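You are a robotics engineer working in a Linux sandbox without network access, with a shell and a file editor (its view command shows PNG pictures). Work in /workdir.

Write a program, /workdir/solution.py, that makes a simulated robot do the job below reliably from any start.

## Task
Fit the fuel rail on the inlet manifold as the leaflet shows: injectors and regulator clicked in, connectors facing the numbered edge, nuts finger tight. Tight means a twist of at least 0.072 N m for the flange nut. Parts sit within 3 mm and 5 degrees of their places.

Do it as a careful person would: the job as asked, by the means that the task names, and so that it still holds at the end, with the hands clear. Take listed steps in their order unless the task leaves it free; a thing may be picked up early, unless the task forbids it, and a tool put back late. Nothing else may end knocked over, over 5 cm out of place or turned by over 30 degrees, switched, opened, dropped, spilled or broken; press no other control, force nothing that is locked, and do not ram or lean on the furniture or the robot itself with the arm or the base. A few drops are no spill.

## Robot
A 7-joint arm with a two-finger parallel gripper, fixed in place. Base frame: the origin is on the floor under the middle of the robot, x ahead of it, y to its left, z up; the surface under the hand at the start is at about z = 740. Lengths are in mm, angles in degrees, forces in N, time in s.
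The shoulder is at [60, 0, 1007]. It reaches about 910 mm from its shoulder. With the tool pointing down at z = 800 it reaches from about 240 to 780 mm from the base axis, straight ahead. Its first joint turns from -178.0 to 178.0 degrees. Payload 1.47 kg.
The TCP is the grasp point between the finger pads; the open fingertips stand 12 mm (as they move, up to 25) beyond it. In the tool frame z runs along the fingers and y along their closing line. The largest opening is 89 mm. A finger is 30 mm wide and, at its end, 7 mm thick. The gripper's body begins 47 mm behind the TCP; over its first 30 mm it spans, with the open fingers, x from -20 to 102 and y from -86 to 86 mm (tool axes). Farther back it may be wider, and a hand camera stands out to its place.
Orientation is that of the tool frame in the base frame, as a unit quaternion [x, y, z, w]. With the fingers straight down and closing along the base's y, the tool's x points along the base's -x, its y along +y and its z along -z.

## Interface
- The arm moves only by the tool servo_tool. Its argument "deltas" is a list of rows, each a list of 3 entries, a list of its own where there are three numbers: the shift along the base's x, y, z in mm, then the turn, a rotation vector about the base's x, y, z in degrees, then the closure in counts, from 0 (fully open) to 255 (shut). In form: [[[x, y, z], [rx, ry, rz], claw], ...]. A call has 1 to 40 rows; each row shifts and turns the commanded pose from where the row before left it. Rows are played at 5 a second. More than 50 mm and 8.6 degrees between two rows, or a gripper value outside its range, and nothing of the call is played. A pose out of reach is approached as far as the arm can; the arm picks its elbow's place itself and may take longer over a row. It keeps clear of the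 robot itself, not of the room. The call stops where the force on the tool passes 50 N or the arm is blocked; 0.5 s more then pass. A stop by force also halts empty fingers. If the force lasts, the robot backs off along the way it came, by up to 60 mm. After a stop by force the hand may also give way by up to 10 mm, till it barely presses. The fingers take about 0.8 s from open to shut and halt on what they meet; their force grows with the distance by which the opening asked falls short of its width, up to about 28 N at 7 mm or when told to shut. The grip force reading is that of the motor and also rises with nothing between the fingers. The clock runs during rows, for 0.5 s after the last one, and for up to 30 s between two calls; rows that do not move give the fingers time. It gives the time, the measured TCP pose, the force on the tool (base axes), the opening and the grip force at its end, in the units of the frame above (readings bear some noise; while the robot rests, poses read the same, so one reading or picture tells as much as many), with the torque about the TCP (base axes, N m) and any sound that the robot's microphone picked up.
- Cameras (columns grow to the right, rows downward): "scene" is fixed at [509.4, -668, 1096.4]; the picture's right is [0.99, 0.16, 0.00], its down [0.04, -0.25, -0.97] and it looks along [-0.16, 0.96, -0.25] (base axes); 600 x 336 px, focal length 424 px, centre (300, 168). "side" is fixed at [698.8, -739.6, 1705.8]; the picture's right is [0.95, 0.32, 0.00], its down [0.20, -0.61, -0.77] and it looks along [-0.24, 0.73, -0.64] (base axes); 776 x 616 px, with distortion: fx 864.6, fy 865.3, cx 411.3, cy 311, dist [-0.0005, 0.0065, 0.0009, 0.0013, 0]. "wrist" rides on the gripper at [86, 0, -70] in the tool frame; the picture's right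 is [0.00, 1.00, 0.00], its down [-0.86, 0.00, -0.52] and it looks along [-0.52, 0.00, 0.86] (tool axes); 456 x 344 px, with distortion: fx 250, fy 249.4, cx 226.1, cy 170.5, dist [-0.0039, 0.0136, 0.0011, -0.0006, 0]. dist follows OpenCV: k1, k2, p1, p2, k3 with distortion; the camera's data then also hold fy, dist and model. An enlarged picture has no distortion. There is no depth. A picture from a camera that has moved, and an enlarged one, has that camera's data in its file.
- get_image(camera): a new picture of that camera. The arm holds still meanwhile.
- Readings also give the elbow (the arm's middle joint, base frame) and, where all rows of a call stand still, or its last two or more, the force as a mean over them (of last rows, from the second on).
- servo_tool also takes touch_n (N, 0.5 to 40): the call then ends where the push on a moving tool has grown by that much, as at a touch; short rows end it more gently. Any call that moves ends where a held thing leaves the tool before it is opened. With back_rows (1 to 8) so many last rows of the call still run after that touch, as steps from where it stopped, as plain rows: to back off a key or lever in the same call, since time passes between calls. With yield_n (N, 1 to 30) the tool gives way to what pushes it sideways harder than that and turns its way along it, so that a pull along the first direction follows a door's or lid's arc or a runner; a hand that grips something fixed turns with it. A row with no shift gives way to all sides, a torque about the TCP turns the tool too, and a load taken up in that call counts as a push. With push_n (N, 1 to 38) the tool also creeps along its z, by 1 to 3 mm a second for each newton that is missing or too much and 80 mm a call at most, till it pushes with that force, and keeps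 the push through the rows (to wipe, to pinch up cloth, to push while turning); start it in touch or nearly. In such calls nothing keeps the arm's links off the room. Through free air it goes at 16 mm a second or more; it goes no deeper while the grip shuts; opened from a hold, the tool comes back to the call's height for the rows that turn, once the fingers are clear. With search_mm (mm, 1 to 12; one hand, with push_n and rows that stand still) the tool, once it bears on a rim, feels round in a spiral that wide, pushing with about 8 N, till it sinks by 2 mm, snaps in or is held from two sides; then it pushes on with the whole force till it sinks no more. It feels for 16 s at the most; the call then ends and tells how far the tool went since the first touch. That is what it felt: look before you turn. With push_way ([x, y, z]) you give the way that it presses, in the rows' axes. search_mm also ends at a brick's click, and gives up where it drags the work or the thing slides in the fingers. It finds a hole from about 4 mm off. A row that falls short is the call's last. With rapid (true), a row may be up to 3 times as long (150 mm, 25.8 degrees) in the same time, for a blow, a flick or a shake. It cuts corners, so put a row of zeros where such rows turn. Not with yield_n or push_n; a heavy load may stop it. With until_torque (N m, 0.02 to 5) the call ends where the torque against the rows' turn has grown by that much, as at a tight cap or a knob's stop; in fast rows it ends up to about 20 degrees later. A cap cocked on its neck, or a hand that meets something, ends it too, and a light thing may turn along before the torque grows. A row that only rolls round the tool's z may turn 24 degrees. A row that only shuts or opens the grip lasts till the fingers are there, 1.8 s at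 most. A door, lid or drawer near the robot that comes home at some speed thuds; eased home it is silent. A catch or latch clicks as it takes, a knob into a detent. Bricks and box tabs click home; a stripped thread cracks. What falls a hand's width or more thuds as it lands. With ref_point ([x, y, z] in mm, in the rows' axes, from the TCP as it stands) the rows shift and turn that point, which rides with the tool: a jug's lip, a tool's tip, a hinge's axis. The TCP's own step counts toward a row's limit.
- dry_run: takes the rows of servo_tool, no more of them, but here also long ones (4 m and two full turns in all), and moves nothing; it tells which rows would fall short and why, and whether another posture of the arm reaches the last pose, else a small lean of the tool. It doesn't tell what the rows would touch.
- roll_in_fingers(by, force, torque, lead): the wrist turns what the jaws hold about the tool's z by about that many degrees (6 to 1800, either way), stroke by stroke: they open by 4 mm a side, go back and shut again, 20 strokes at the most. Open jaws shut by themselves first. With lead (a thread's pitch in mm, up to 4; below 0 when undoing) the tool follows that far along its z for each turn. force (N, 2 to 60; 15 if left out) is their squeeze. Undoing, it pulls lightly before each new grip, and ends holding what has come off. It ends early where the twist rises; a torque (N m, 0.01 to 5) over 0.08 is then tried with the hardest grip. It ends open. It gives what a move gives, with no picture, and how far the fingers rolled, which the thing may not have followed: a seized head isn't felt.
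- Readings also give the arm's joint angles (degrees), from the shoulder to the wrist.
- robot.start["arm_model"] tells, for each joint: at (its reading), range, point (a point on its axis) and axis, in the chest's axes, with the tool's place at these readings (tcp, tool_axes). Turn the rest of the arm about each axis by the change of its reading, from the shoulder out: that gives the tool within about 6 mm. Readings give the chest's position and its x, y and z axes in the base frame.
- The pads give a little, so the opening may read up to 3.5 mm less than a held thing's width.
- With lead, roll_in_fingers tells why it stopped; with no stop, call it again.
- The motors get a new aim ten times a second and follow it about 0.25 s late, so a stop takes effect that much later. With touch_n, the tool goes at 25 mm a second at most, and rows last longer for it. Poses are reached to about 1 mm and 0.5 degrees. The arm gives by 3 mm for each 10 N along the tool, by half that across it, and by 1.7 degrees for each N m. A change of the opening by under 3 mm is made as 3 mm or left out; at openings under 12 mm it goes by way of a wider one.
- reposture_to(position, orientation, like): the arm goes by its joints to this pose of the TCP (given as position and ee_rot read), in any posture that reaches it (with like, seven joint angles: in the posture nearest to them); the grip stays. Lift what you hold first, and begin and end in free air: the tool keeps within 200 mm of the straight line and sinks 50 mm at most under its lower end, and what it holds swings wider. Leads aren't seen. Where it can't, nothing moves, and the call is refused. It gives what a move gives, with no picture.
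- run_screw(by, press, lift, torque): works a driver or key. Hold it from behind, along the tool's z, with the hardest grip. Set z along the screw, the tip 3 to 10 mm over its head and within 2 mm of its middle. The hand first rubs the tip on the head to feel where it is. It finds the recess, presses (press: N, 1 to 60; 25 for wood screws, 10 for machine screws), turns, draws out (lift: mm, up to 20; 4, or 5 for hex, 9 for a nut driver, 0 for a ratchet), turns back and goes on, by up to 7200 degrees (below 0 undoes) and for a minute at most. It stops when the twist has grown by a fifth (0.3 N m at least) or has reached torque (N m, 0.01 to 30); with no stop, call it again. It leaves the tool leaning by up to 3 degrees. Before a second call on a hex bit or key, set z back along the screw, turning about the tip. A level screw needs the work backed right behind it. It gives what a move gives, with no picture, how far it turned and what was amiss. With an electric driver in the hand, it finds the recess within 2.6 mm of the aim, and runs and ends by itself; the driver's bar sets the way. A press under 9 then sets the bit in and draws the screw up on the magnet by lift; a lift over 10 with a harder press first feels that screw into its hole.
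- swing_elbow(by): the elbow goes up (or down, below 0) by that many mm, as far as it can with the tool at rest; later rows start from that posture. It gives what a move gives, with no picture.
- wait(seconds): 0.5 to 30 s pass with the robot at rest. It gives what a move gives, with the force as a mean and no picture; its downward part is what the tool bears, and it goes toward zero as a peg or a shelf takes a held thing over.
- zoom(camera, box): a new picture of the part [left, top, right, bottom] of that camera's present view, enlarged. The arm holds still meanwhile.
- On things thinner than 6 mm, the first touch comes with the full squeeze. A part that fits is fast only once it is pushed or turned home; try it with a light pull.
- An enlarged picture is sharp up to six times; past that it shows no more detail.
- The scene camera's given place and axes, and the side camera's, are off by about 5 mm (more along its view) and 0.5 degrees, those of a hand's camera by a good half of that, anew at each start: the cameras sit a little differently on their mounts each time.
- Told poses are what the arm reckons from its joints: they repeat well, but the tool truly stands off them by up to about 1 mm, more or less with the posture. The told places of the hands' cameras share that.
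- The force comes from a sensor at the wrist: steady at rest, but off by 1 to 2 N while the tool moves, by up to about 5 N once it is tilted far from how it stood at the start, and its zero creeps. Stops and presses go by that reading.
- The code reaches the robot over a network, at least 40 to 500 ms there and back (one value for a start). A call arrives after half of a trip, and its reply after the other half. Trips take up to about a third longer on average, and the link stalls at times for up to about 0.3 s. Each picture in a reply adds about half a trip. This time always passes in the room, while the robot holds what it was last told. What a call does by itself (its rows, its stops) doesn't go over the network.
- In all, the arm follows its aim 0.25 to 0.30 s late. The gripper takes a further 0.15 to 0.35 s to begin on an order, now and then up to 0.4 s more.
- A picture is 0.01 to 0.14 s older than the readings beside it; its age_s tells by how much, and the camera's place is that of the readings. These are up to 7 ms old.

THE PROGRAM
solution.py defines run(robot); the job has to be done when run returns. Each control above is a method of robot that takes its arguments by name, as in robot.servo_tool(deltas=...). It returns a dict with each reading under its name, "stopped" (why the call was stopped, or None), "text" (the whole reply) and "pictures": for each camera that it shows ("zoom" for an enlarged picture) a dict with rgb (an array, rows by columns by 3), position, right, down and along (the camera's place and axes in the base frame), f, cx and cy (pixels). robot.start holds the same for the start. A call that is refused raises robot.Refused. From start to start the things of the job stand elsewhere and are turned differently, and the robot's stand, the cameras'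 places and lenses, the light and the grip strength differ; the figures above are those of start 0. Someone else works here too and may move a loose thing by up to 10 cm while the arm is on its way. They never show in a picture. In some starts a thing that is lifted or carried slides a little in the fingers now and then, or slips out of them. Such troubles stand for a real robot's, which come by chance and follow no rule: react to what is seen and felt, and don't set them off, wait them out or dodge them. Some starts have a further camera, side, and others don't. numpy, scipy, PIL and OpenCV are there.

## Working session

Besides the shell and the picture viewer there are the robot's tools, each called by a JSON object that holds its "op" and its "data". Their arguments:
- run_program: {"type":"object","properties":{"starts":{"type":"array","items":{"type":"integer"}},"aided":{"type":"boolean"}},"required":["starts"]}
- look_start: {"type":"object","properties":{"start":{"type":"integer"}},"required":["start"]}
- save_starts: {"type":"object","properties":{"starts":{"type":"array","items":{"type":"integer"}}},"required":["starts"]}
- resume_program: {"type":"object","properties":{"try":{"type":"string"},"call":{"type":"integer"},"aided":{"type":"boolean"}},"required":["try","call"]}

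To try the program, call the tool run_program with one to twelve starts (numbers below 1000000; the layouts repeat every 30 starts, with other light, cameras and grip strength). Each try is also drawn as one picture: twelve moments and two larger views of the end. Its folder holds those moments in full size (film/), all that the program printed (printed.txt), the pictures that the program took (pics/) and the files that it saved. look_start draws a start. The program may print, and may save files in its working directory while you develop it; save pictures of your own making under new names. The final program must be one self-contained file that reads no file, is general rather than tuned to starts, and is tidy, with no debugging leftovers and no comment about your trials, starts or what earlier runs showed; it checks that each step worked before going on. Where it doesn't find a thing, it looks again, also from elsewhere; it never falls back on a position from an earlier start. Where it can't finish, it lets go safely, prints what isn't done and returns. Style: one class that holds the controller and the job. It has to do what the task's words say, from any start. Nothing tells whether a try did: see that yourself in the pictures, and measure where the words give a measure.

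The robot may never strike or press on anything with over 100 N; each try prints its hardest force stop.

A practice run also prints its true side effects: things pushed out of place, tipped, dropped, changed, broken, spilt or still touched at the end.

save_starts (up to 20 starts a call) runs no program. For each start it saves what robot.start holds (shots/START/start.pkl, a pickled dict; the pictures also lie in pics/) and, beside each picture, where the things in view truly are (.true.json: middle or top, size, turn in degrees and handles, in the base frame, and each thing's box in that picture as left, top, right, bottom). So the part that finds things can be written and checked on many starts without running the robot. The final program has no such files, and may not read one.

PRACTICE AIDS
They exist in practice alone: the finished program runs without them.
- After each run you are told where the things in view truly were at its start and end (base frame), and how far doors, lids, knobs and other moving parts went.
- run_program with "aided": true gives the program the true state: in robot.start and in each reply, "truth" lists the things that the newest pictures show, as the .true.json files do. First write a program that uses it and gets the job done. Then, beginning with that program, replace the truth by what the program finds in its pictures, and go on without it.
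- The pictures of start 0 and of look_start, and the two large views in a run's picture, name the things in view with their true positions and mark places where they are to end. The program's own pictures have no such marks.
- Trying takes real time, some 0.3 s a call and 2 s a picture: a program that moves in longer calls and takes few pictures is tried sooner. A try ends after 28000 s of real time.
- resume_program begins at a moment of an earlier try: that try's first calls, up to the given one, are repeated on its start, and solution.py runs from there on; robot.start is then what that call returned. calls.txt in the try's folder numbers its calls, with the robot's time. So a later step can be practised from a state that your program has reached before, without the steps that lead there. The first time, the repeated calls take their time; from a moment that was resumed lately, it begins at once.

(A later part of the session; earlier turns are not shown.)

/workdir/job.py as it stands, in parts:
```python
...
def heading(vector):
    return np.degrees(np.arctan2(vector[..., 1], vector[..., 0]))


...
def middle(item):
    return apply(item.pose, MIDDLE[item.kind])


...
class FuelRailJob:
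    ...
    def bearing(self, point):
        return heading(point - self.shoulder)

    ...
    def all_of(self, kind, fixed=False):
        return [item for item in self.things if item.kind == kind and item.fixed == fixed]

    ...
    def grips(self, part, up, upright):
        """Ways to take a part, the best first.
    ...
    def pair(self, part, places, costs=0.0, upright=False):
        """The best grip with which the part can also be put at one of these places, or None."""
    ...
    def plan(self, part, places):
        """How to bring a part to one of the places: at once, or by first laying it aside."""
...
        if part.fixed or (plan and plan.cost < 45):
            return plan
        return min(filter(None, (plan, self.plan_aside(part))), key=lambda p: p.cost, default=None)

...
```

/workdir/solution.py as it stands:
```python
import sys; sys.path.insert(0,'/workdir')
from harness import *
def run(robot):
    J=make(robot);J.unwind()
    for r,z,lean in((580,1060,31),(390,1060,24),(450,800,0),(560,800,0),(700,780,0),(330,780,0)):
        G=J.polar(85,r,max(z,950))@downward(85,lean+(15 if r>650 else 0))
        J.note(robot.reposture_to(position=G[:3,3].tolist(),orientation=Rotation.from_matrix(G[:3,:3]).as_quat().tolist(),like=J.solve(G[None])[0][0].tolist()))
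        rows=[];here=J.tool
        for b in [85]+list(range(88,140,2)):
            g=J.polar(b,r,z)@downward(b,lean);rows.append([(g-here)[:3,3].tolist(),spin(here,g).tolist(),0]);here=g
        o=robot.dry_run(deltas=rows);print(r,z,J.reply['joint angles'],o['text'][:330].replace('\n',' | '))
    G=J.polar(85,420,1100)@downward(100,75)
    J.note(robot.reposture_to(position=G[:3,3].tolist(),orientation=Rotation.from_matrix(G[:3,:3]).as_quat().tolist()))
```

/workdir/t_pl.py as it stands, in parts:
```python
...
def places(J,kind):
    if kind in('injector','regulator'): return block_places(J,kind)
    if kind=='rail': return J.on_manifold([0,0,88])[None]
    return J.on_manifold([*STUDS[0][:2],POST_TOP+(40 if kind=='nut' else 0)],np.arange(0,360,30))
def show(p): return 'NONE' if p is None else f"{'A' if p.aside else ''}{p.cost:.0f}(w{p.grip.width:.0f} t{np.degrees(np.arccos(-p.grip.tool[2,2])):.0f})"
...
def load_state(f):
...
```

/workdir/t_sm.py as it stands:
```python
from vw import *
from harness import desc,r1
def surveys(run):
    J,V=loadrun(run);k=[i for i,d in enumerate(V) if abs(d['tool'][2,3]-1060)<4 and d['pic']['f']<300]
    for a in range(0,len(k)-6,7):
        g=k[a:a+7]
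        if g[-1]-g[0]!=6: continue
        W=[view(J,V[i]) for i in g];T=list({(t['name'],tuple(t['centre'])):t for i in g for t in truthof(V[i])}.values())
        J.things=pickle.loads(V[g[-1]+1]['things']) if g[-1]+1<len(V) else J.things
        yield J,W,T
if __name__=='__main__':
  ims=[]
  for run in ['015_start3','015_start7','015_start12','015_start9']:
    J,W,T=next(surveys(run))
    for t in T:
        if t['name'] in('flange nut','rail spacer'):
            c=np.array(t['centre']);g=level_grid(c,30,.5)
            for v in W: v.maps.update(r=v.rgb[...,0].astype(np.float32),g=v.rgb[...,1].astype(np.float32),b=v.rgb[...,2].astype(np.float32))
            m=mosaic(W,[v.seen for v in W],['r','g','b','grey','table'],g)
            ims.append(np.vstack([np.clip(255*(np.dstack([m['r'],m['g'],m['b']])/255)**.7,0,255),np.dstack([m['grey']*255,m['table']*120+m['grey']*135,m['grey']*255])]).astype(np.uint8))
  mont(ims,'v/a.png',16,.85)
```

```bash
cd /workdir && sed -n 930,1371p job.py
```

```text
        def poses(values):
            return shift(*values[:3]) @ turn(*values[3:6]), first @ shift(*values[6:9]) @ turn(z=values[9])

        def misses(values):
            mount, manifold = poses(values)
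            pairs = [(apply(inv(told @ mount) @ manifold, mark), ray) for told, mark, ray in sightings]
            return np.concatenate([(local - ray * local[2])[:2] for local, ray in pairs]
                                  + [values / [20, 20, 20, 2, 2, 2, 50, 50, 3, 20]])

        values = np.zeros(10)
        for reach, marks in ((12, [(b, 7.5, 1) for b in BOSSES]),
                             (2, [(b, 7.5, 1) for b in BOSSES] + [(s, 3, -1) for s in STUDS])):
            sightings = []
            for view, (mark, radius, sign) in product(views, marks):
                centre = ring(view, apply(self.manifold.pose, mark), radius, reach, sign)
                if centre is not None:
                    local = apply(inv(view.pose), centre)
                    sightings.append((view.told, mark, local / local[2]))
            if len(sightings) < 8:
                raise RuntimeError('the bosses are not in sight')
            result = least_squares(misses, values, loss='soft_l1', f_scale=0.3)
            values = result.x
            self.mount, self.manifold.pose = poses(values)
            for view in views:
                view.pose = view.told @ self.mount
        if np.median(abs(result.fun)) > 0.6:
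            raise RuntimeError('the bosses do not match the manifold')

    def survey(self):
        """Looks over the whole table and lists all that lies on it."""
        centre = self.manifold.pose[:3, 3]
        stations = [(side, 580, 1060, 31) for side in (-48, -16, 16, 48)] + [(side, 390, 1060, 24) for side in (42, 0, -42)]
        mirror = 1 if wrap(self.bearing(self.tool[:3, 3]) - self.bearing(centre)) < 0 else -1
        views, swing = [], (0, 0, 12, -12, 26, -26)[self.tries % 6]
        for side, radius, height, lean in stations:
            bearing = np.clip(self.bearing(centre) + mirror * side + swing, 6 - SWIVEL, SWIVEL - 6)
            self.travel(self.polar(bearing, radius, height) @ downward(bearing, lean))
            views.append(self.picture())
        self.outline_bench(views, centre)
        self.things = [item for item in self.things if item.fixed and item.kind != 'leaflet']
        self.things.append(self.find_leaflet(views))
        self.scan(views, centre)

    def examine(self, part, attitude=None):
        """Measures a loose part closely from two sides, and tells whether it is there."""
        if part.kind == 'rail':
            views = [self.look(apply(part.pose, tab), 60, attitude, skip=part)[0] for tab in TABS]
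            fit(part, views, (10, 10, 0.3, 0.3, 0.3, 5))
            holes = [ring(view, apply(part.pose, tab), 5.15, 3) for view, tab in zip(views, TABS)]
            if holes[0] is None or holes[1] is None:
                return False
            part.pose = shift(*np.mean(holes, 0)) @ turn(z=heading(holes[1] - holes[0])) @ shift(*-np.mean(TABS, 0))
            return True
        centre = middle(part)
        views = self.look(centre, max(RADIUS[part.kind] + 16, 32), attitude, (-15, 15), part)
        if part.kind in TINY:
            for kind, (height, radius) in TINY.items():
                mouths = [ring(view, np.array([*centre[:2], TABLE + height]), radius, 13) for view in views]
                if all(mouth is not None for mouth in mouths) and norm(mouths[0] - mouths[1]) < 2.5:
                    part.kind, part.pose = kind, shift(*np.mean(mouths, 0)[:2], TABLE)
                    return True
            return False
        found = [item for item in self.search(part.kind, views, centre, RADIUS[part.kind] + 25)
                 if self.believable(item, views) and norm(middle(item) - centre) < 20]
        if found:
            part.pose = min(found, key=lambda item: norm(middle(item) - centre)).pose
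            settle(part, views)
        return bool(found)

    def standing(self, kind, pose, attitude=None):
        """The injector or regulator that stands about at this pose, measured closely, or None."""
        centre = apply(pose, MIDDLE[kind])
        self.set_gap(FULL_GAP)
        known = [item for item in self.things if item.kind == kind and norm(middle(item) - centre) < 25]
        self.things = [item for item in self.things if all(item is not other for other in known)]
        part = thing(kind, pose, fixed=True)
        self.things.append(part)
        views = self.look(centre, RADIUS[kind] + 16, attitude, (-15, 15), part)
        colours = LOOKS[kind].colours[:1]
        guesses = [fit(thing(kind, pose @ turn(z=yaw)), views, (5, 5, 0.05, 0.01, 0.01, 20), colours=colours)
                   for yaw in range(0, 360, 40 if kind == 'injector' else 360)]
        part.pose = max(guesses, key=lambda guess: evidence(guess, views)).pose
        if fit(part, views, (5, 5, 2, 0.01, 0.01, 20), 2.5, colours=colours, sharp=True).score > 0.6:
            part.pose[2, 3] = pose[2, 3]
            return part
        self.things = self.others(part) + [item for item in known if not item.fixed]
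        return None

    # ------------------------------------------------------------ planning grips

    def grips(self, part, up, upright):
        """Ways to take a part, the best first.

        up: the direction that is to point up where it is put. upright: only with the tool along that.
        """
        choices = []
        for point, directions, width, cost in PINCHES[part.kind]:
            centre = apply(part.pose, point)
            tools, costs = [np.empty((0, 4, 4))], [[]]
            for direction in directions:
                closing = part.pose[:3, :3] @ direction
                skew = 0 if directions is AROUND else np.sort(abs(direction))[1]
                if abs(closing[2]) > (0.3 if directions is AROUND else 0.7) or (upright and skew + abs(up @ closing) > 0.02):
                    continue
                down = -up if upright else unit(closing * closing[2] - UP)
                lean, across, depth = np.array(list(product(
                    [0] if upright else (0, -7, 7, -15, 15, -22, 22, -30, 30, -42, 42, -50, 50, -58, 58),
                    [0] if upright else (0, -5, 5, -9, 9), (3.5, 4.5, 6, 9, 13)))).T
                base = frame(np.cross(closing, down), closing, down, centre)
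                tools.append(base @ turn(y=lean) @ shift(across, 0, depth - fingertip(width)))
                costs.append(cost + 12 * abs(closing[2]) + 14 * skew + abs(lean) / 30 + abs(across) / 10
                             + 8 * ramp(np.minimum(depth, 15 - abs(across)), 7, 3) + depth / 20)
            tools, costs = np.concatenate(tools), np.concatenate(costs)
            tilts = np.degrees(np.arccos(np.clip(-tools[:, :3, 2] @ up, -1, 1)))
            tips = [(x, y, fingertip(width)) for x in (-14, 14) for y in (-width / 2 - 7, width / 2 + 7)]
            fine = (tilts < 62) & (apply(tools, tips)[..., 2].min(1) > TABLE + (2.4 if part.kind == 'nut' else 1.8))
            tools, costs = tools[fine], (costs + 6 * ramp(tilts, 35, 60))[fine]
            balls = hand_balls(width)
            costs[self.room(apply(tools, balls[:, :3]), balls[:, 3], [part]).min(1) < -1.9] = np.inf
            for miss in self.misses if len(tools) else ():
                costs += 10 * (norm((tools - miss)[:, :3, 3], axis=1) < 10) * (norm(spin(tools, miss), axis=1) < 20)
            for spare, extra in ((14, 0), (7, 5)):
                rated = self.rate(tools, min(width + spare, FULL_GAP), self.others(part), costs + extra, 200, 40)
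                choices += [Record(tool=tools[i], width=width, gap=width + spare, cost=rated[i])
                            for i in np.flatnonzero(np.isfinite(rated))]
        return sorted(choices, key=lambda grip: grip.cost)

    def pair(self, part, places, costs=0.0, upright=False):
        """The best grip with which the part can also be put at one of these places, or None."""
        best, tried, carry = None, [], places @ inv(part.pose)
        for grip in self.grips(part, carry[0, 2, :3], upright) if len(places) else ():
            if len(tried) == 30 or (best and grip.cost > best.cost - 3):
                break
            if any(norm(spin(grip.tool, other.tool)) < 7 and grip.width == other.width for other in tried):
                continue
            tried.append(grip)
            rated = grip.cost + self.rate(carry @ grip.tool, grip.gap, self.others(part), costs, 10, 45)
            if np.isfinite(rated.min()) and (best is None or rated.min() < best.cost):
                best = Record(part=part, grip=grip, place=places[rated.argmin()], cost=rated.min(), aside=False)
        return best

    def free_places(self, part):
        """Poses on bare table where the part would be easy to take, and their costs."""
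        side, radius, yaw = np.array(list(product(range(-66, 67, 6), range(300, 641, 40), range(0, 360, 30)))).T
        bearing = self.bearing(self.manifold.pose[:3, 3]) + side
        centre = middle(part)
        places = self.polar(bearing, radius, 0) @ turn(z=yaw) @ shift(-centre[0], -centre[1], 0) @ part.pose
        places = shift(z=TABLE - apply(part.pose, CORNERS[part.kind])[:, 2].min()) @ places
        balls = part_balls(part.kind)
        points = apply(places, balls[:, :3])
        edges = unit(np.roll(self.bench, -1, 0) - self.bench)
        inward = np.column_stack([-edges[:, 1], edges[:, 0]])
        inside = (points[..., :2] @ inward.T - (self.bench * inward).sum(1)).min((1, 2)) > 75
        wide = self.room(points, balls[:, 3] + (10 if part.kind == 'rail' else 40), self.others(part)).min(1)
        costs = 20 * ramp(wide, 30, 0) + norm(points.mean(1) - centre, axis=1) / 100 + abs(radius - 480) / 40
        if abs(part.pose[2, 2]) < 0.9:
            costs += 15 * ramp(abs(abs(wrap(heading(places[:, :3, 2]) - bearing)) - 110), 20, 50)
        best = np.argsort(np.where(inside & (wide > 0), costs, np.inf))[:min(150, (inside & (wide > 0)).sum())]
        return places[best], costs[best]

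    def plan_aside(self, part):
        plan = self.pair(part, *self.free_places(part))
        if plan:
            plan.aside, plan.cost = True, plan.cost / 2 + 45 + 30 * part.moves
        return plan

    def plan(self, part, places):
        """How to bring a part to one of the places: at once, or by first laying it aside."""
        plan = self.pair(part, places, upright=part.fixed or part.kind not in DEPTHS)
        if part.fixed or (plan and plan.cost < 45):
            return plan
        return min(filter(None, (plan, self.plan_aside(part))), key=lambda p: p.cost, default=None)

    # ------------------------------------------------------------ handling

    def take(self, part, grip):
        self.set_gap(grip.gap)
        self.travel(shift(z=40) @ grip.tool)
        self.misses.append(grip.tool)
        self.follow([shift(z=22) @ grip.tool], step=10, touch_n=5)
        self.follow([grip.tool], step=3, touch_n=4)
        if norm((grip.tool - self.tool)[:3, 3]) > 2.5:
            raise RuntimeError(f'the fingers met something beside the {part.kind}')
        self.set_gap(0)
        if abs(self.gap - grip.width) > 3:
            self.set_gap(grip.gap)
            raise RuntimeError(f'the fingers missed the {part.kind}')
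        self.misses.pop()
        offset = apply(inv(grip.tool), self.tool[:3, 3]) * [1, 0, 1]
        self.held = Record(kind=part.kind, grip=shift(*-offset) @ inv(grip.tool) @ part.pose, home=part.pose,
                           width=self.gap, opening=grip.gap, firm=True)
        self.things = self.others(part)

    def tool_for(self, place):
        return place @ inv(self.held.grip)

    def release(self, fixed=False, rise=45):
        item, opening = thing(self.held.kind, self.tool @ self.held.grip, fixed), self.held.opening
        self.held = None
        self.things.append(item)
        self.set_gap(opening)
        self.rise(rise)
        return item

    def put_down(self, place):
        self.travel(shift(z=45) @ self.tool_for(place))
        self.follow([shift(z=-15) @ self.tool_for(place)], step=2.5, touch_n=3)
        return self.release()

    def insert(self, place, depth):
        """Lowers the held part by depth into or onto its place, and feels round where it meets the rim."""
        goal = self.tool_for(place)
        self.travel(shift(z=depth + 14) @ goal)
        self.clicked = False
        if not self.follow([shift(z=-6) @ goal], step=2.5, touch_n=3):
            raise RuntimeError(f'the {self.held.kind} passed by its place')
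        for feel in ({'yield_n': 1.5}, {'search_mm': 5}, {'yield_n': 1.5}, None):
            print('  ins', np.round((self.tool - goal)[:3, 3], 1), np.round(spin(goal, self.tool), 1), self.reply['contact_force'])
            if self.tool[2, 3] < goal[2, 3] + 3:
                return
            if feel:
                self.play(STILL * 14, push_n=6, push_way=[0, 0, -1], **feel)
        raise RuntimeError(f'the {self.held.kind} did not go into its place')

    def choose(self, kind, places):
        """Finds a part, measures it closely and plans how to bring it to one of the places."""
        for _ in range(8):
            plans = filter(None, [self.plan(part, places) for part in self.all_of(kind)])
            plan = min(plans, key=lambda p: p.cost + p.part.doubt, default=None)
            unsure = [item for item in self.things if item.doubt and (item.kind == kind or {item.kind, kind} == set(TINY))]
            if plan is None and not unsure:
                break
            part = plan.part if plan else min(unsure, key=lambda item: item.doubt)
            self.set_gap(FULL_GAP)
            if self.examine(part, plan.grip.tool if plan and self.tries % 3 < 2 else None):
                part.doubt = 0
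                plan = self.plan(part, places) if part.kind == kind else None
                if plan:
                    return plan
            elif part.doubt > 20:
                self.things = self.others(part)
                self.mirages.append(middle(part))
            else:
                raise RuntimeError(f'the {part.kind} is not where it was seen')
        self.mirages.clear()
        raise RuntimeError(f'no {kind} can be taken')

    def fetch(self, kind, places):
        """Picks up a part in a grip that serves for one of the places, and returns that place."""
        for _ in range(4):
            plan = self.choose(kind, places)
            print('  plan', round(plan.cost, 1), plan.aside)
            self.take(plan.part, plan.grip)
            self.rise(40)
            if not plan.aside:
                return plan.place
            self.put_down(plan.place).moves = plan.part.moves + 1
        raise RuntimeError(f'the {kind} does not come to lie where it can be taken')

    def stand_up(self, kind):
        """Stands a part in a hole of its block, unless one is there, and returns its pose."""
        if not self.all_of(kind + ' block'):
            raise RuntimeError(f'the {kind} block is not in sight')
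        block, = self.all_of(kind + ' block')
        view, = self.look(middle(block) + 11 * UP, RADIUS[block.kind] * 0.8, skip=block)
        expected = apply(block.pose, HOLES[kind])
        holes = [ring(view, hole, BORES[kind], 12) for hole in expected]
        for guess, hole in zip(expected - DEPTHS[kind] * UP, holes):
            part = self.standing(kind, shift(*guess)) if hole is None else None
            if part:
                return part.pose
        self.things = [item for item in self.things
                       if not (item.fixed and item.kind == kind and norm(middle(item) - middle(block)) < 70)]
        holes = [hole for hole in holes if hole is not None]
        if 2 * len(holes) < len(expected):
            raise RuntimeError(f'the {block.kind} is not where it was seen')
        places = np.concatenate([shift(*hole - DEPTHS[kind] * UP) @ turn(z=np.arange(0, 360, 15)) for hole in holes])
        if kind == 'injector':
            places = places[np.isfinite(self.rate(places @ shift(z=47) @ downward(90), 35, self.things, most=100))]
        place = self.fetch(kind, places)
        self.insert(place, DEPTHS[kind])
        part = self.release(fixed=True)
        part.pose = shift(*place[:3, 3]) @ turn(z=heading(part.pose[:3, 0]))
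        return part.pose

    def press(self, force):
        """Pushes straight down and eases off."""
        z = self.tool.copy()
        self.play(STILL * 20, push_n=force, yield_n=4)
        print('  press', self.clicked, np.round((self.tool - z)[:3, 3], 1), np.round(spin(z, self.tool), 1), self.reply['contact_force'], self.reply['moment'])
        self.lower(-12, 5)

    def click_in(self):
        """Presses the held part home and lets go. It is fast if it clicked or resists a light pull."""
        if not self.clicked:
            self.press(21)
        z = self.tool.copy()
        resists = self.lower(-4, 6)
        print('  pull', resists, np.round((self.tool - z)[:3, 3], 1), self.reply['contact_force'])
        if not resists:
            self.lower(10, 3)
        part = self.release(fixed=True)
        if not self.clicked:
            self.set_gap(0)
            top = apply(part.pose, (0, 0, CORNERS[part.kind][:, 2].max()))
            thumb = shift(*top + fingertip(0) * UP) @ downward(heading(self.tool[:3, 0]))
            self.follow([shift(z=15) @ thumb], step=5, touch_n=3)
            self.follow([shift(z=-12) @ thumb], step=2, touch_n=3)
            self.press(32)
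            self.rise(30)
        return self.clicked or resists

    # ------------------------------------------------------------ the job

    def on_manifold(self, point, yaws=0.0):
        return self.manifold.pose @ shift(*point) @ turn(z=yaws)

    def plug_in(self, kind, mouth, yaws):
        """Clicks an injector or the regulator into the hole with this mouth, turned to one of the yaws."""
        hole, fast = self.find_ring(mouth, 7.5), False
        seats = shift(*(mouth if hole is None else hole) - DEPTHS[kind] * UP) @ turn(z=yaws)
        seat = seats[0]
        if hole is not None or not self.standing(kind, seat):
            self.things = [item for item in self.things if not (item.fixed and item.kind == kind and norm(item.pose[:3, 3] - mouth) < 25)]
            part = self.standing(kind, self.stand_up(kind))
            plan = self.plan(part, seats) if part else None
            if plan is None:
                raise RuntimeError(f'the {kind} does not stand where it can be taken')
            self.take(part, plan.grip)
            self.rise(35)
            self.insert(plan.place, DEPTHS[kind])
            seat, fast = plan.place, self.click_in()
        for _ in range(4):
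            part = self.standing(kind, seat, self.tool if fast else None)
            if part is None:
                raise RuntimeError(f'the {kind} is not in its place')
            error = spin(part.pose, seat)[2] if len(seats) == 1 else 0.0
            print('  off', np.round((part.pose - seat)[:3, 3], 1), round(error, 1))
            if fast and abs(error) < 2.5:
                return
            plan = self.plan(part, seats)
            if plan is None:
                break
            self.take(part, plan.grip)
            self.clicked = False
            self.follow([shift(*seat[:3, 3]) @ turn(z=error) @ shift(*-seat[:3, 3]) @ self.tool], until_torque=0.4)
            fast = self.click_in()
        raise RuntimeError(f'the {kind} is not clicked in straight')

    def fit_injector(self, boss):
        self.plug_in('injector', apply(self.manifold.pose, boss), [heading(self.manifold.pose[:3, 0])])

    def stud_top(self, stud):
        top = self.find_ring(apply(self.manifold.pose, stud), 3, -1, 3)
        if top is None:
            raise RuntimeError('a stud is not in sight')
        return top

    def fit_spacer(self, stud):
        length = stud[2] - POST_TOP
        self.insert(self.fetch('spacer', shift(*self.stud_top(stud) - length * UP) @ turn(z=np.arange(0, 360, 30))), length)
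        self.release(fixed=True)
        self.set_gap(FULL_GAP)
        self.look(apply(self.manifold.pose, stud) - 19 * UP, 25, None, (-15, 15))

    def fit_rail(self):
        self.insert(self.fetch('rail', self.on_manifold([0, 0, POST_TOP + 20 - 26])[None]), 19.5)
        self.press(15)
        self.release(fixed=True)

    def fit_nut(self, stud):
        seat = self.fetch('nut', shift(*self.stud_top(stud) - PILOT * UP) @ turn(z=np.arange(0, 360, 30)))
        self.insert(seat, PILOT)
        start = shift(z=seat[2, 3] + 0.3 - (self.tool @ self.held.grip)[2, 3]) @ self.tool
        self.release(fixed=True, rise=0)
        self.follow([start])
        rolled = 0
        while rolled < 2800:
            stopped = self.note(self.robot.roll_in_fingers(by=min(1800, 2810 - rolled), force=15, torque=0.12, lead=PITCH))
            rolled += max(self.reply['fingers rolled'], 100)
            print('  rolled', rolled, stopped, np.round((self.tool - start)[:3, 3], 1))
            if stopped and rolled > 1900:
                break
        self.set_gap(0)
        print('  tight', self.play([(0 * UP, -1.5 * UP)] * 14 + STILL, until_torque=0.12), self.gap, self.reply['moment'])
        self.set_gap(24)
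        self.rise(40)
        self.set_gap(FULL_GAP)
        self.look(apply(self.manifold.pose, stud) - 10 * UP, 25, None, (-15, 15))

    def fit_regulator(self):
        rail, = self.all_of('rail', fixed=True)
        self.plug_in('regulator', apply(rail.pose, SOCKET), np.arange(0, 360, 15))

    def let_go(self):
        """Lays what the hand holds on the bare table, and brings the hand clear."""
        if self.held:
            self.held.firm = False
        self.play(STILL * 4)
        if self.held and self.gap > 3:
            self.rise(30)
            attitude = frame(*self.held.home[:3, :3].T)
            if self.held.kind in DEPTHS and attitude[2, 2] > 0.9:
                attitude = turn(*50 * (attitude @ inv(self.held.grip))[:3, 1]) @ attitude
            places, costs = self.free_places(thing(self.held.kind, shift(*self.tool[:3, 3]) @ attitude))
            self.put_down(places[self.rate(self.tool_for(places), self.held.opening, self.things, costs, lift=45).argmin()])
        else:
            self.held = None
            self.set_gap(self.gap + 10)
            self.rise(40)

    def attempt(self, step, *arguments):
        for self.tries in range(12):
            try:
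                if self.tries:
                    self.let_go()
                    self.set_gap(FULL_GAP)
                    self.survey()
                return step(*arguments)
            except (RuntimeError, self.robot.Refused) as trouble:
                print(f'Trying again: {trouble}.')
        raise RuntimeError('gave up')

    def run(self):
        self.unwind()
        self.find_manifold()
        self.calibrate()
        self.survey()
        for boss in BOSSES:
            self.attempt(self.fit_injector, boss)
        for stud in STUDS:
            self.attempt(self.fit_spacer, stud)
        self.attempt(self.fit_rail)
        for stud in STUDS:
            self.attempt(self.fit_nut, stud)
        self.attempt(self.fit_regulator)
        self.unwind()


def run(robot):
    FuelRailJob(robot).run()
```

```bash
cd /workdir && cat harness.py t_pl.py vw.py ed.py dev_full.py
```

```text
import sys,time,pickle,traceback,os
sys.path.insert(0,'/workdir')
import numpy as np, cv2, job
from job import *
from t_see import draw,terr,NAMES
def r1(x): return np.round(np.asarray(x,float),1).tolist()
def desc(t):
    return f"{t.kind}@{r1(middle(t))} ax{np.round(t.pose[:3,2],2).tolist()} yaw{heading(t.pose[:3,0]):.1f} m{getattr(t,'match',0):.2f} s{t.score:.2f}"
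class Spy:
    def __init__(s,r): s.r=r; s.n=0; s.start=r.start; s.Refused=r.Refused; s.truth=None
    def __getattr__(s,k):
        f=getattr(s.r,k)
        def g(**kw):
            s.n+=1; o=f(**kw)
            if o.get('truth'): s.truth=o['truth']
            return o
        return g
class Dbg(FuelRailJob):
    def log(s,*a):
        with open('log.txt','a') as f: print(f"[{s.robot.n} {s.reply['time']:.0f}s]",*a,file=f)
    def setup(s): s.views=[]; s.calls=[]; s.depth=0; s.t0=time.time()
    def develop(s,p,tool,gap):
        v=super().develop(p,tool,gap); s.views.append(dict(pic={k:p[k] for k in ('rgb','right','down','along','position','f','cx','cy')},tool=tool,gap=gap,n=s.robot.n,truth=s.robot.truth,things=pickle.dumps(s.things),held=pickle.dumps(s.held))); return v
    def note(s,r):
        s.reply=r; o=r['stopped']
        if (o and 'changed by as much' not in o and 'it sank' not in o) or r.get('heard'): s.log('   !',(o or '')[:60],r.get('heard'),[k[:30] for k in r if 'reach' in k],r['position'],'F',r['contact_force'],'gap',r['finger_gap'])
        s.calls.append((s.robot.n,{k:v for k,v in r.items() if k not in ('pictures','truth')}))
        return super().note(r)
    def travel(s,g):
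        try: super().travel(g)
        finally:
            q=s.solve(s.tool[None])[0][0]; d=np.array(s.reply['joint angles'])-q
            if abs(d).max()>60: s.log('   posture',r1(s.reply['joint angles']),r1(q))
    def alltruth(s): return [t for d in s.views[-7:] if d['truth'] for t in (d['truth']['things'] if isinstance(d['truth'],dict) else d['truth'])]
    def state(s): return {k:getattr(s,k) for k in ('things','mount','table','bench','manifold','held','claw','mirages','misses','tries','clicked','arm','chest','shoulder','lens')}
    def snap(s): pickle.dump(s.state(),open(f'state_{s.robot.n}.pkl','wb'))
    def dump(s):
        pickle.dump(dict(views=s.views,calls=s.calls,**s.state()),open('views.pkl','wb')); print('real',round(time.time()-s.t0),'calls',s.robot.n,'pics',len(s.views),'cpu',round(time.process_time()))
def wrap_(name,after=None,snap=False):
    if not hasattr(FuelRailJob,name): return
    def f(s,*a,**k):
        if snap: s.snap(); s.log('>>',name,*[r1(x) if isinstance(x,np.ndarray) and x.ndim==1 else x for x in a if isinstance(x,str) or (isinstance(x,np.ndarray) and x.ndim==1)])
        o=getattr(FuelRailJob,name)(s,*a,**k)
        if after: s.log(name,after(s,o,*a))
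        return o
    setattr(Dbg,name,f)
wrap_('find_manifold',lambda s,o:desc(s.manifold))
wrap_('calibrate',lambda s,o:(r1(s.mount[:3,3]),np.round(spin(np.eye(4),s.mount),2).tolist(),r1(s.manifold.pose[:3,3]),r1(heading(s.manifold.pose[:3,0]))))
wrap_('survey',lambda s,o,*a:' '.join(f'{t.kind[:3]}{terr(t,s.alltruth()):.0f}'+(f'({t.doubt:.0f})' if t.doubt>1 else '') for t in s.things if not t.fixed))
def tv(s,kind,c):
    T=s.robot.truth
    if not T: return ''
    T=[t for t in (T['things'] if isinstance(T,dict) else T) if t['name']==NAMES.get(kind,kind)]
    if not T: return 'no truth'
    t=min(T,key=lambda t:norm(c-t['centre']));return f"T{r1(t['centre']-c)} y{t['yaw']:.0f} t{t['tilt']}"
def cen(kind,P): return apply(P,(CORNERS[kind].min(0)+CORNERS[kind].max(0))/2)
wrap_('examine',lambda s,o,p,*a:f'{o} {desc(p)} {tv(s,p.kind,cen(p.kind,p.pose))}')
wrap_('standing',lambda s,o,k,P,*a:f'{o and desc(o)} {tv(s,k,cen(k,o.pose if o else P))}')
def _ih(s,o):
    P=s.tool@s.held.grip;return f'{tv(s,s.held.kind,cen(s.held.kind,P))} vs y{heading(P[:3,0]):.0f} t{np.degrees(np.arccos(min(1,P[2,2]))):.0f} #{len(s.views)-1}'
wrap_('in_hand',_ih)
wrap_('find_ring',lambda s,o,p,*a:o if o is None else r1(o-p))
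wrap_('take',lambda s,o,p,g:f'{p.kind} gap {s.gap} w {g.width} cost {g.cost:.1f} z {np.round(g.tool[:3,2],2).tolist()} err {r1((s.tool-g.tool)[:3,3])}')
#wrap_('insert',lambda s,o,p,d:r1((s.tool@s.held.grip-p)[:3,3]))
wrap_('put_down',lambda s,o,p:r1((o.pose-p)[:3,3]))
for n in ('fit_injector','fit_spacer','fit_rail','fit_nut','fit_regulator'): wrap_(n,None,True)
def make(robot,state=None):
    sp=Spy(robot)
    job.print=lambda *a:(J.log(*a),str(a[0]).startswith(' ') or print(sp.n,str(a[0]).replace('Trying again: ','').replace('the ','')[:44],end='; '))
    if state is None:
        J=Dbg.__new__(Dbg); J.setup(); J.__init__(sp)
    else:
        J=Dbg.__new__(Dbg); J.setup(); J.robot=sp; J.__dict__.update(pickle.load(open('/workdir/runs/'+state,'rb'))); [J.__dict__.setdefault(k,v) for k,v in dict(misses=[],tries=0,clicked=False).items()]
        for t in J.things: t.__dict__.setdefault('doubt',0.);t.__dict__.setdefault('moves',0)
        J.mirages=[m for m in J.mirages if not isinstance(m,tuple)]
        sp.n=int(state.split('_')[-1][:-4]); J.note(sp.wait(seconds=.5))
    return J
def guard(J,f):
    try: f()
    except Exception: J.log(traceback.format_exc());print(traceback.format_exc()[-150:])
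    finally: J.dump()
from t_sm import *
def block_places(J,kind):
    b,=J.all_of(kind+' block');depth=12.6 if kind=='injector' else 10.5
    P=np.concatenate([shift(*h-depth*UP)@turn(z=np.arange(0,360,15)) for h in apply(b.pose,HOLES[kind])])
    return P[np.isfinite(J.rate(P@shift(z=47)@downward(90),35,J.things,most=100))] if kind=='injector' else P
def places(J,kind):
    if kind in('injector','regulator'): return block_places(J,kind)
    if kind=='rail': return J.on_manifold([0,0,88])[None]
    return J.on_manifold([*STUDS[0][:2],POST_TOP+(40 if kind=='nut' else 0)],np.arange(0,360,30))
def show(p): return 'NONE' if p is None else f"{'A' if p.aside else ''}{p.cost:.0f}(w{p.grip.width:.0f} t{np.degrees(np.arccos(-p.grip.tool[2,2])):.0f})"
def report(J,kinds=('injector','spacer','rail','nut','regulator')):
    o=[]
    for kind in kinds:
        for p in J.all_of(kind):
            p.__dict__.setdefault('doubt',0);p.__dict__.setdefault('moves',0)
            if p.doubt>20: continue
            t0=time.time();P=places(J,kind);pl=J.plan(p,P);s=f"{kind[:3]} r{norm((middle(p)-J.shoulder)[:2]):.0f} {show(pl)}"
            if pl and pl.aside:
                old=p.pose;p.pose=pl.place;p.moves=1;s+='>'+show(J.plan(p,P));p.pose=old
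            o.append(s+(f' {time.time()-t0:.0f}s' if time.time()-t0>3 else ''))
    return o
def load_state(f):
    J=FuelRailJob.__new__(FuelRailJob);J.misses=[];J.__dict__.update(pickle.load(open(f,'rb')));return J
if __name__=='__main__':
    for run in sys.argv[1:]:
        f=min(glob.glob(f'runs/{run}/state_*.pkl'),key=lambda f:int(f.split('_')[-1][:-4]))
        print(run,'; '.join(report(load_state(f))),flush=True)
import sys,glob
from t_see import *
from t_cls import cls
def loadrun(run):
    D=pickle.load(open(sorted(glob.glob(f'/workdir/runs/{run}*/views.pkl'),key=len)[0],'rb'))
    J=FuelRailJob.__new__(FuelRailJob);J.__dict__.update({k:v for k,v in D.items() if k!='views'});J.heard=[]
    return J,D['views']
def view(J,d):
    v=J.develop(d['pic'],d['tool'],d['gap']);return v
def truthof(d):
    T=d['truth'];return T['things'] if isinstance(T,dict) else T
if __name__=='__main__':
    J,V=loadrun(sys.argv[1]);idx=eval(sys.argv[2]);mode=sys.argv[5] if len(sys.argv)>5 else 'o';ims=[]
    print(len(V),[(i,V[i]['n']) for i in idx])
    for i in idx:
        v=view(J,V[i]);j=i%len(V)
        th=pickle.loads(V[j+1]['things']) if j+1<len(V) else J.things
        if 'f' in mode: th=J.things
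        if 'o' in mode or 'f' in mode: ims.append(draw(v,[t for t in th if t.kind!='manifold' or 'm' in mode]))
        if 'r' in mode: ims.append(np.clip(255*(v.rgb/255.)**.75,0,255).astype(np.uint8))
        if 'c' in mode: ims.append(cls(v))
    mont(ims,'v/a.png',int(sys.argv[3]),float(sys.argv[4]))
class Ed:
    def __init__(s,f='job.py'): s.f=f; s.s=open(f).read()
    def rep(s,a,b):
        assert s.s.count(a)==1,(s.s.count(a),a); s.s=s.s.replace(a,b)
    def cut(s,a,b,new):
        assert s.s.count(a)==1,(s.s.count(a),a); i=s.s.index(a); j=s.s.index(b,i); s.s=s.s[:i]+new+s.s[j:]
    def __enter__(s): return s
    def __exit__(s,t,*a):
        if t is None: compile(s.s,s.f,'exec'); open(s.f,'w').write(s.s)
import sys; sys.path.insert(0,'/workdir')
from harness import *
def run(robot):
    J=make(robot); guard(J,J.run)
```

```bash
cd /workdir && cp dev_full.py solution.py && time python3 t_pl.py 018_start0 018_start1 018_start5 015_start12 015_start9; ls runs
```

```text
018_start0 inj r665 A54(w37 t7)>A83(w37 t22) 6s; inj r425 A56(w21 t1)>14(w37 t50) 4s; inj r551 A58(w37 t6)>14(w37 t50) 5s; inj r406 22(w37 t50); spa r566 10(w19 t0); spa r549 4(w19 t0); rai r366 8(w22 t0); nut r472 11(w14 t0); nut r333 16(w14 t0); reg r435 6(w42 t30)
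018_start1 inj r550 A63(w67 t2)>A82(w37 t30) 3s; inj r425 A61(w37 t6)>16(w37 t58); inj r635 A56(w67 t7)>A85(w21 t7) 4s; inj r287 17(w37 t42); spa r660 6(w19 t0); spa r436 6(w19 t0); rai r350 9(w22 t0); nut r693 8(w14 t0); nut r564 9(w14 t0); reg r558 7(w42 t30)
018_start5 inj r795 27(w37 t30); inj r593 A63(w21 t14)>A82(w67 t7); inj r529 A56(w21 t30)>11(w37 t58); inj r599 A71(w21 t15)>19(w21 t58); spa r405 8(w19 t0); spa r434 7(w19 t0); rai r384 7(w22 t0); nut r698 8(w14 t0); nut r623 17(w14 t0); reg r592 A49(w42 t22)>21(w42 t42) 4s
015_start12 inj r477 A54(w21 t2)>10(w37 t50); inj r597 18(w37 t50); inj r227 A57(w21 t30)>A82(w21 t4); inj r325 30(w21 t58); spa r327 11(w19 t0); spa r375 17(w19 t0); rai r277 11(w22 t0); nut r431 12(w14 t0); nut r663 8(w14 t0); nut r924 NONE; reg r507 11(w42 t42)
015_start9 inj r731 A54(w37 t30)>15(w37 t50) 4s; inj r530 37(w37 t42); inj r710 A64(w67 t1)>10(w37 t58); inj r511 A58(w37 t1)>11(w37 t50); spa r336 10(w19 t0); spa r659 18(w19 t0); rai r448 5(w22 t0); nut r598 8(w14 t0); nut r583 8(w14 t0); nut r747 NONE; nut r338 15(w14 t0); reg r475 20(w42 t30)
003_start0
004_start7
005_start7
006_start0
007_start7
008_start7
009_start0
009_start1
009_start10
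009_start11
009_start12
009_start2
009_start3
009_start4
009_start5
009_start6
009_start8
009_start9
010_start7
011_start7
012_start7
013_start12
013_start3
013_start7
013_start9
014_start7
015_start12
015_start3
015_start7
015_start9
016_start3
017_start3
018_start0
018_start1
018_start2
018_start5
019_start1
real	1m4.851s
user	1m7.403s
sys	0m1.396s
```

```bash
cd /workdir && cat > t_pl2.py <<'E'
from t_pl import *
run=sys.argv[1]
f=min(glob.glob(f'runs/{run}/state_*.pkl'),key=lambda f:int(f.split('_')[-1][:-4]))
J=load_state(f);P=places(J,'injector');print(len(P),'block',r1(J.all_of('injector block')[0].pose[:3,3]) if 0 else J.all_of('injector block')[0].pose[:3,3].round())
for p in J.all_of('injector'):
    p.__dict__.setdefault('doubt',0);p.__dict__.setdefault('moves',0)
    print(middle(p).round(),'z',p.pose[:3,2].round(2),'x',p.pose[:3,0].round(2),'y',p.pose[:3,1].round(2))
    pl=J.plan(p,P)
    if pl.aside:
        old=p.pose;p.pose=pl.place
        g=J.grips(p,p.pose[:3,2],False);d=J.pair(p,P)
        print('   aside',middle(p).round(),'bearing',J.bearing(middle(p)).round(),'head',heading(p.pose[:3,2]).round(),len(g),[(round(x.cost),x.width) for x in g[:5]],show(d))
        p.pose=old
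E
python3 t_pl2.py 018_start0; python3 t_pl2.py 018_start1; python3 t_pl2.py 018_start5; python3 t_pl2.py 015_start12
```

```text
89 block [149. 558. 740.]
[111. 663. 751.] z [-0.68  0.73 -0.05] x [-0.06  0.01  1.  ] y [0.73 0.68 0.04]
   aside [-28. 614. 751.] bearing 98.0 head -137.0 0 [] NONE
[220. 394. 751.] z [ 0.64 -0.77  0.02] x [ 0.   -0.02 -1.  ] y [ 0.77  0.64 -0.01]
   aside [640.  21. 751.] bearing 2.0 head 130.0 114 [(12, 37.4), (13, 37.4), (13, 37.4), (13, 37.4), (15, 37.4)] 14(w37 t50)
[251. 517. 751.] z [0.97 0.22 0.07] x [-0.07 -0.    1.  ] y [ 0.22 -0.98  0.01]
   aside [640.  21. 752.] bearing 2.0 head 133.0 174 [(13, 37.4), (13, 37.4), (13, 37.4), (14, 37.4), (14, 37.4)] 14(w37 t50)
[128. 400. 751.] z [ 0.43 -0.9   0.06] x [-0.05  0.04  1.  ] y [-0.9  -0.43 -0.02]
90 block [101. 487. 740.]
[ 41. 550. 751.] z [-0.96 -0.26  0.03] x [0.03 0.02 1.  ] y [-0.26  0.97 -0.01]
   aside [-27. 614. 751.] bearing 98.0 head -135.0 0 [] NONE
[318. 338. 751.] z [-0.58 -0.81 -0.08] x [-0.04 -0.08  1.  ] y [-0.81  0.58  0.01]
   aside [520.  17. 751.] bearing 2.0 head -126.0 76 [(15, 37.4), (15, 37.4), (15, 37.4), (17, 37.4), (18, 37.4)] 16(w37 t58)
[314. 582. 751.] z [-0.95 -0.31  0.02] x [-0.26  0.83  0.49] y [-0.17  0.46 -0.87]
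   aside [230. 596. 751.] bearing 74.0 head -162.0 12 [(20, 21), (20, 21), (23, 21), (23, 21), (25, 21)] NONE
[209. 246. 751.] z [-0.91  0.41  0.02] x [ 0.02 -0.02  1.  ] y [0.41 0.91 0.01]
89 block [431. 514. 740.]
[620. 564. 751.] z [-0.87 -0.5   0.01] x [ 0.02 -0.01  1.  ] y [-0.5   0.87  0.02]
[305. 540. 751.] z [-0.38 -0.92  0.  ] x [-0.79  0.33  0.51] y [-0.47  0.19 -0.86]
   aside [ 466. -293.  751.] bearing -36.0 head 67.0 12 [(19, 21), (20, 21), (22, 21), (22, 21), (23, 21)] NONE
[296. 472. 751.] z [0.94 0.35 0.  ] x [-0.   -0.01  1.  ] y [ 0.35 -0.94 -0.01]
   aside [ 466. -293.  751.] bearing -36.0 head -129.0 108 [(10, 37.4), (10, 37.4), (10, 37.4), (11, 37.4), (12, 37.4)] 11(w37 t58)
[345. 527. 751.] z [0.12 0.99 0.05] x [ 0.99 -0.12 -0.01] y [-0.    0.05 -1.  ]
   aside [ 466. -293.  752.] bearing -36.0 head -127.0 226 [(9, 21), (10, 21), (10, 21), (10, 21), (11, 21)] 19(w21 t58)
90 block [449. 291. 740.]
[358. 373. 751.] z [-0.31 -0.95  0.06] x [-0.01  0.07  1.  ] y [-0.95  0.31 -0.03]
   aside [337. 463. 752.] bearing 59.0 head 162.0 188 [(9, 37.4), (9, 37.4), (9, 37.4), (10, 37.4), (10, 37.4)] 10(w37 t50)
[491. 412. 752.] z [-0.11 -0.99 -0.01] x [-0.01 -0.    1.  ] y [-0.99  0.11 -0.01]
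[262. 103. 751.] z [ 0.9   0.44 -0.07] x [ 0.4  -0.73  0.56] y [ 0.19 -0.53 -0.82]
   aside [ 323. -472.  751.] bearing -61.0 head -154.0 0 [] NONE
[385.   9. 751.] z [-0.07 -1.   -0.02] x [-1.    0.06  0.03] y [-0.03  0.03 -1.  ]
```

```bash
cd /workdir && grep -h "slipped" runs/*/log.txt | sed 's/.*Trying again: //' | sort | uniq -c; grep -h "\] take " runs/*/log.txt | awk '{print $4}' | sort | uniq -c; grep -c slipped runs/*/log.txt; cat runs/018_start0/log.txt | head -70 | cut -c1-220
```

```text
      8 the injector slipped.
      1 the rail slipped.
      1 the regulator slipped.
      1 the spacer slipped.
    174 injector
      9 nut
      5 rail
      8 regulator
     14 spacer
runs/014_start7/log.txt:0
runs/015_start12/log.txt:0
runs/015_start3/log.txt:2
runs/015_start7/log.txt:4
runs/015_start9/log.txt:0
runs/016_start3/log.txt:0
runs/017_start3/log.txt:0
runs/018_start0/log.txt:0
runs/018_start1/log.txt:2
runs/018_start2/log.txt:2
runs/018_start5/log.txt:1
[3 5s] find_manifold manifold@[435.4, 362.8, 806.8] ax[-0.0, 0.0, 1.0] yaw-45.1 m0.47 s0.68
[15 32s] calibrate ([-0.9, -0.6, -1.2], [0.08, 0.06, -0.06], [403.2, 332.9, 740.1], -45.0)
[30 61s] survey inj1 reg1 rai1 reg6 inj1 inj1 inj1 inj2 nut3 nut1 spa0 spa3 nut455(24) nut476(27) nut136(29)
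[30 61s] >> fit_injector [-144.8, 0.0, 45.0]
[33 77s] find_ring [0.2, -0.8, 0.0]
[43 102s] examine True injector@[127.3, 401.6, 750.5] ax[0.41, -0.91, 0.0] yaw24.0 m0.74 s0.91 T[0.7, 0.3, 0.4] y24 t90
[43 102s]   plan 53.7 True
[50 122s] in_hand T[0.8, 0.4, 0.4] y25 t90 vs y25 t90 #18
[50 122s] take injector gap 37.3 w 37.4 cost 11.5 z [0.01, -0.28, -0.96] err [-0.1, -0.1, 0.1]
[56 136s] put_down [0.0, 0.3, 0.1]
[63 157s] examine True injector@[-11.1, 496.1, 750.5] ax[0.81, -0.59, 0.0] yaw53.6 m0.00 s0.89 T[0.5, -0.3, -0.3] y54 t90
[63 157s]   plan 16.4 False
[70 173s] in_hand T[1.1, 0.1, -0.3] y55 t90 vs y44 t90 #21
[70 173s] take injector gap 37.5 w 37.4 cost 15.1 z [-0.69, 0.49, -0.53] err [0.6, 0.4, -0.5]
[73 182s] in_hand T[0.1, -0.9, 1.7] y71 t0 vs y75 t0 #22
[74 187s]   ins [ 0.3  0.8 -0.7] [ 0.1 -0.2 -0.2] [0.5, 0.5, -0.2]
[81 197s] standing injector@[150.7, 519.9, 784.8] ax[-0.0, 0.0, 1.0] yaw69.7 m0.00 s0.83 T[0.1, -0.2, -1.8] y71 t0
[87 210s] in_hand T[0.3, -0.0, -1.7] y71 t0 vs y69 t0 #25
[87 210s] take injector gap 21.3 w 21 cost 3.4 z [0.0, -0.0, -1.0] err [-0.2, -0.2, 0.5]
[90 218s] in_hand T[-0.3, -0.3, -1.6] y-44 t1 vs y-45 t0 #26
[91 222s]   ins [0.6 0.3 7.9] [-0.   0.1  0.2] [0.3, 0.3, -1.0]
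[92 225s]   ins [0.7 0.5 2. ] [ 0.1 -0.1  0.1] [0.9, -0.1, 5.3]
[93 230s]    !  snap [] [302.1, 434.9, 820.8] F [-1.7, -3.3, 20.4] gap 21.3
[93 230s]   press True [ 0.2 -0.2 -1.1] [ 0.2 -0.2 -0. ] [-1.7, -3.3, 20.4] [-0.1, 0.09, -0.02]
[95 233s]   pull True [0.1 0.  0. ] [0.0, 0.2, -0.5]
[102 242s] standing injector@[301.9, 434.9, 806.8] ax[0.0, 0.0, 1.0] yaw-43.4 m0.00 s0.85 T[-0.6, -0.4, -0.8] y-44 t0
[102 242s]   off [0.7 0.4 0.9] -1.6
[102 242s] >> fit_injector [-48.2, 0.0, 45.0]
[104 246s] find_ring [0.3, -0.2, 0.0]
[111 272s] examine True injector@[111.4, 663.1, 751.1] ax[-0.69, 0.73, 0.0] yaw-136.6 m0.87 s0.87 T[0.1, 0.1, 0.0] y-137 t90
[111 272s]   plan 55.2 True
[117 286s] in_hand T[-0.5, 0.5, 0.1] y-138 t90 vs y-136 t90 #33
[117 286s] take injector gap 20.8 w 21 cost 12.8 z [-0.08, -0.08, -0.99] err [0.2, 1.1, -0.0]
[123 301s] put_down [-0.2, 0.3, -0.1]
[128 318s] examine True injector@[-28.6, 613.9, 750.4] ax[-0.74, -0.67, -0.0] yaw-47.6 m0.00 s0.88 T[0.5, -0.3, 0.3] y-47 t90
[128 318s]   plan 52.3 True
[134 334s] in_hand T[0.2, 0.1, 0.4] y-47 t90 vs y-46 t90 #36
[134 334s] take injector gap 37.3 w 37.4 cost 9.3 z [-0.16, -0.01, -0.99] err [0.3, -0.2, -0.8]
[139 345s] put_down [-0.1, -0.1, -0.0]
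[144 361s] examine True injector@[-28.2, 613.3, 750.5] ax[-0.74, -0.67, -0.0] yaw-48.0 m0.00 s0.88 T[0.1, -0.7, 0.3] y-48 t90
[144 361s]   plan 52.3 True
[150 376s] in_hand T[0.3, 0.0, 0.2] y-48 t90 vs y-49 t90 #39
[150 376s] take injector gap 37.3 w 37.4 cost 9.2 z [-0.15, -0.01, -0.99] err [-0.1, 0.4, 0.1]
[155 387s] put_down [-0.4, -0.2, 0.2]
[160 403s] examine True injector@[-28.2, 613.1, 750.5] ax[-0.74, -0.67, 0.0] yaw132.3 m0.00 s0.90 T[0.1, -0.4, -0.6] y-48 t90
[160 403s]   plan 12.6 False
[166 416s] in_hand T[0.2, 0.4, -0.7] y-48 t90 vs y140 t90 #42
[166 416s] take injector gap 37.5 w 37.4 cost 9.6 z [0.57, 0.51, -0.64] err [-0.3, 0.1, 0.1]
[170 425s] in_hand T[-0.2, -1.0, 0.1] y53 t0 vs y60 t0 #43
[171 429s]   ins [-0.  -0.6  0.6] [-0.2 -0.  -0.1] [-0.1, 0.1, 0.0]
[180 443s] standing injector@[149.7, 518.5, 785.2] ax[-0.0, 0.0, 1.0] yaw53.2 m0.00 s0.85 T[0.2, 0.1, -2.2] y53 t0
[187 457s] in_hand T[0.1, -0.1, -2.2] y53 t0 vs y53 t0 #46
[187 457s] take injector gap 21.3 w 21 cost 3.1 z [0.0, -0.0, -1.0] err [-0.3, 0.4, -0.2]
[190 464s] in_hand T[-0.0, 0.1, -1.7] y-45 t0 vs y-44 t0 #47
[191 468s]   ins [-0.   0.4  2.6] [-0.   0.1  0.1] [-0.1, 0.1, 0.1]
[192 473s]    !  snap [] [370.1, 367.4, 820.6] F [-2.3, -2.1, 19.7] gap 21.3
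[192 473s]   press True [ 0.4 -0.1 -1.2] [ 0.2 -0.3 -0. ] [-2.3, -2.1, 19.7] [-0.01, 0.07, 0.03]
[194 476s]   pull True [0. 0. 0.] [0.2, 0.1, -1.2]
[201 486s] standing injector@[369.7, 367.1, 806.5] ax[0.0, 0.0, 1.0] yaw-45.0 m0.00 s0.85 T[-0.3, -0.7, -0.5] y-45 t0
[201 486s]   off [0.2 0.3 0.5] -0.0
[201 486s] >> fit_injector [48.2, 0.0, 45.0]
[203 489s] find_ring [-0.0, 0.0, 0.0]
[213 516s] examine True injector@[219.5, 395.6, 750.5] ax[0.62, -0.78, 0.0] yaw38.3 m0.82 s0.88 T[0.5, -0.8, -0.2] y38 t90
[213 516s]   plan 57.0 True
[220 530s] in_hand T[0.4, -0.7, -0.3] y37 t90 vs y34 t90 #54
[220 530s] take injector gap 21.3 w 21 cost 15.3 z [0.03, 0.03, -1.0] err [1.3, 0.8, 0.4]
[225 546s] put_down [-0.4, -0.9, 0.2]
[230 558s] examine True injector@[-29.1, 612.0, 751.4] ax[-0.79, -0.61, 0.0] yaw-52.3 m0.00 s0.88 T[-0.2, 1.0, -0.2] y-52 t90
[230 558s]   plan 52.2 True
[237 576s] in_hand T[-0.4, 1.0, -0.2] y-56 t90 vs y-53 t90 #57
```

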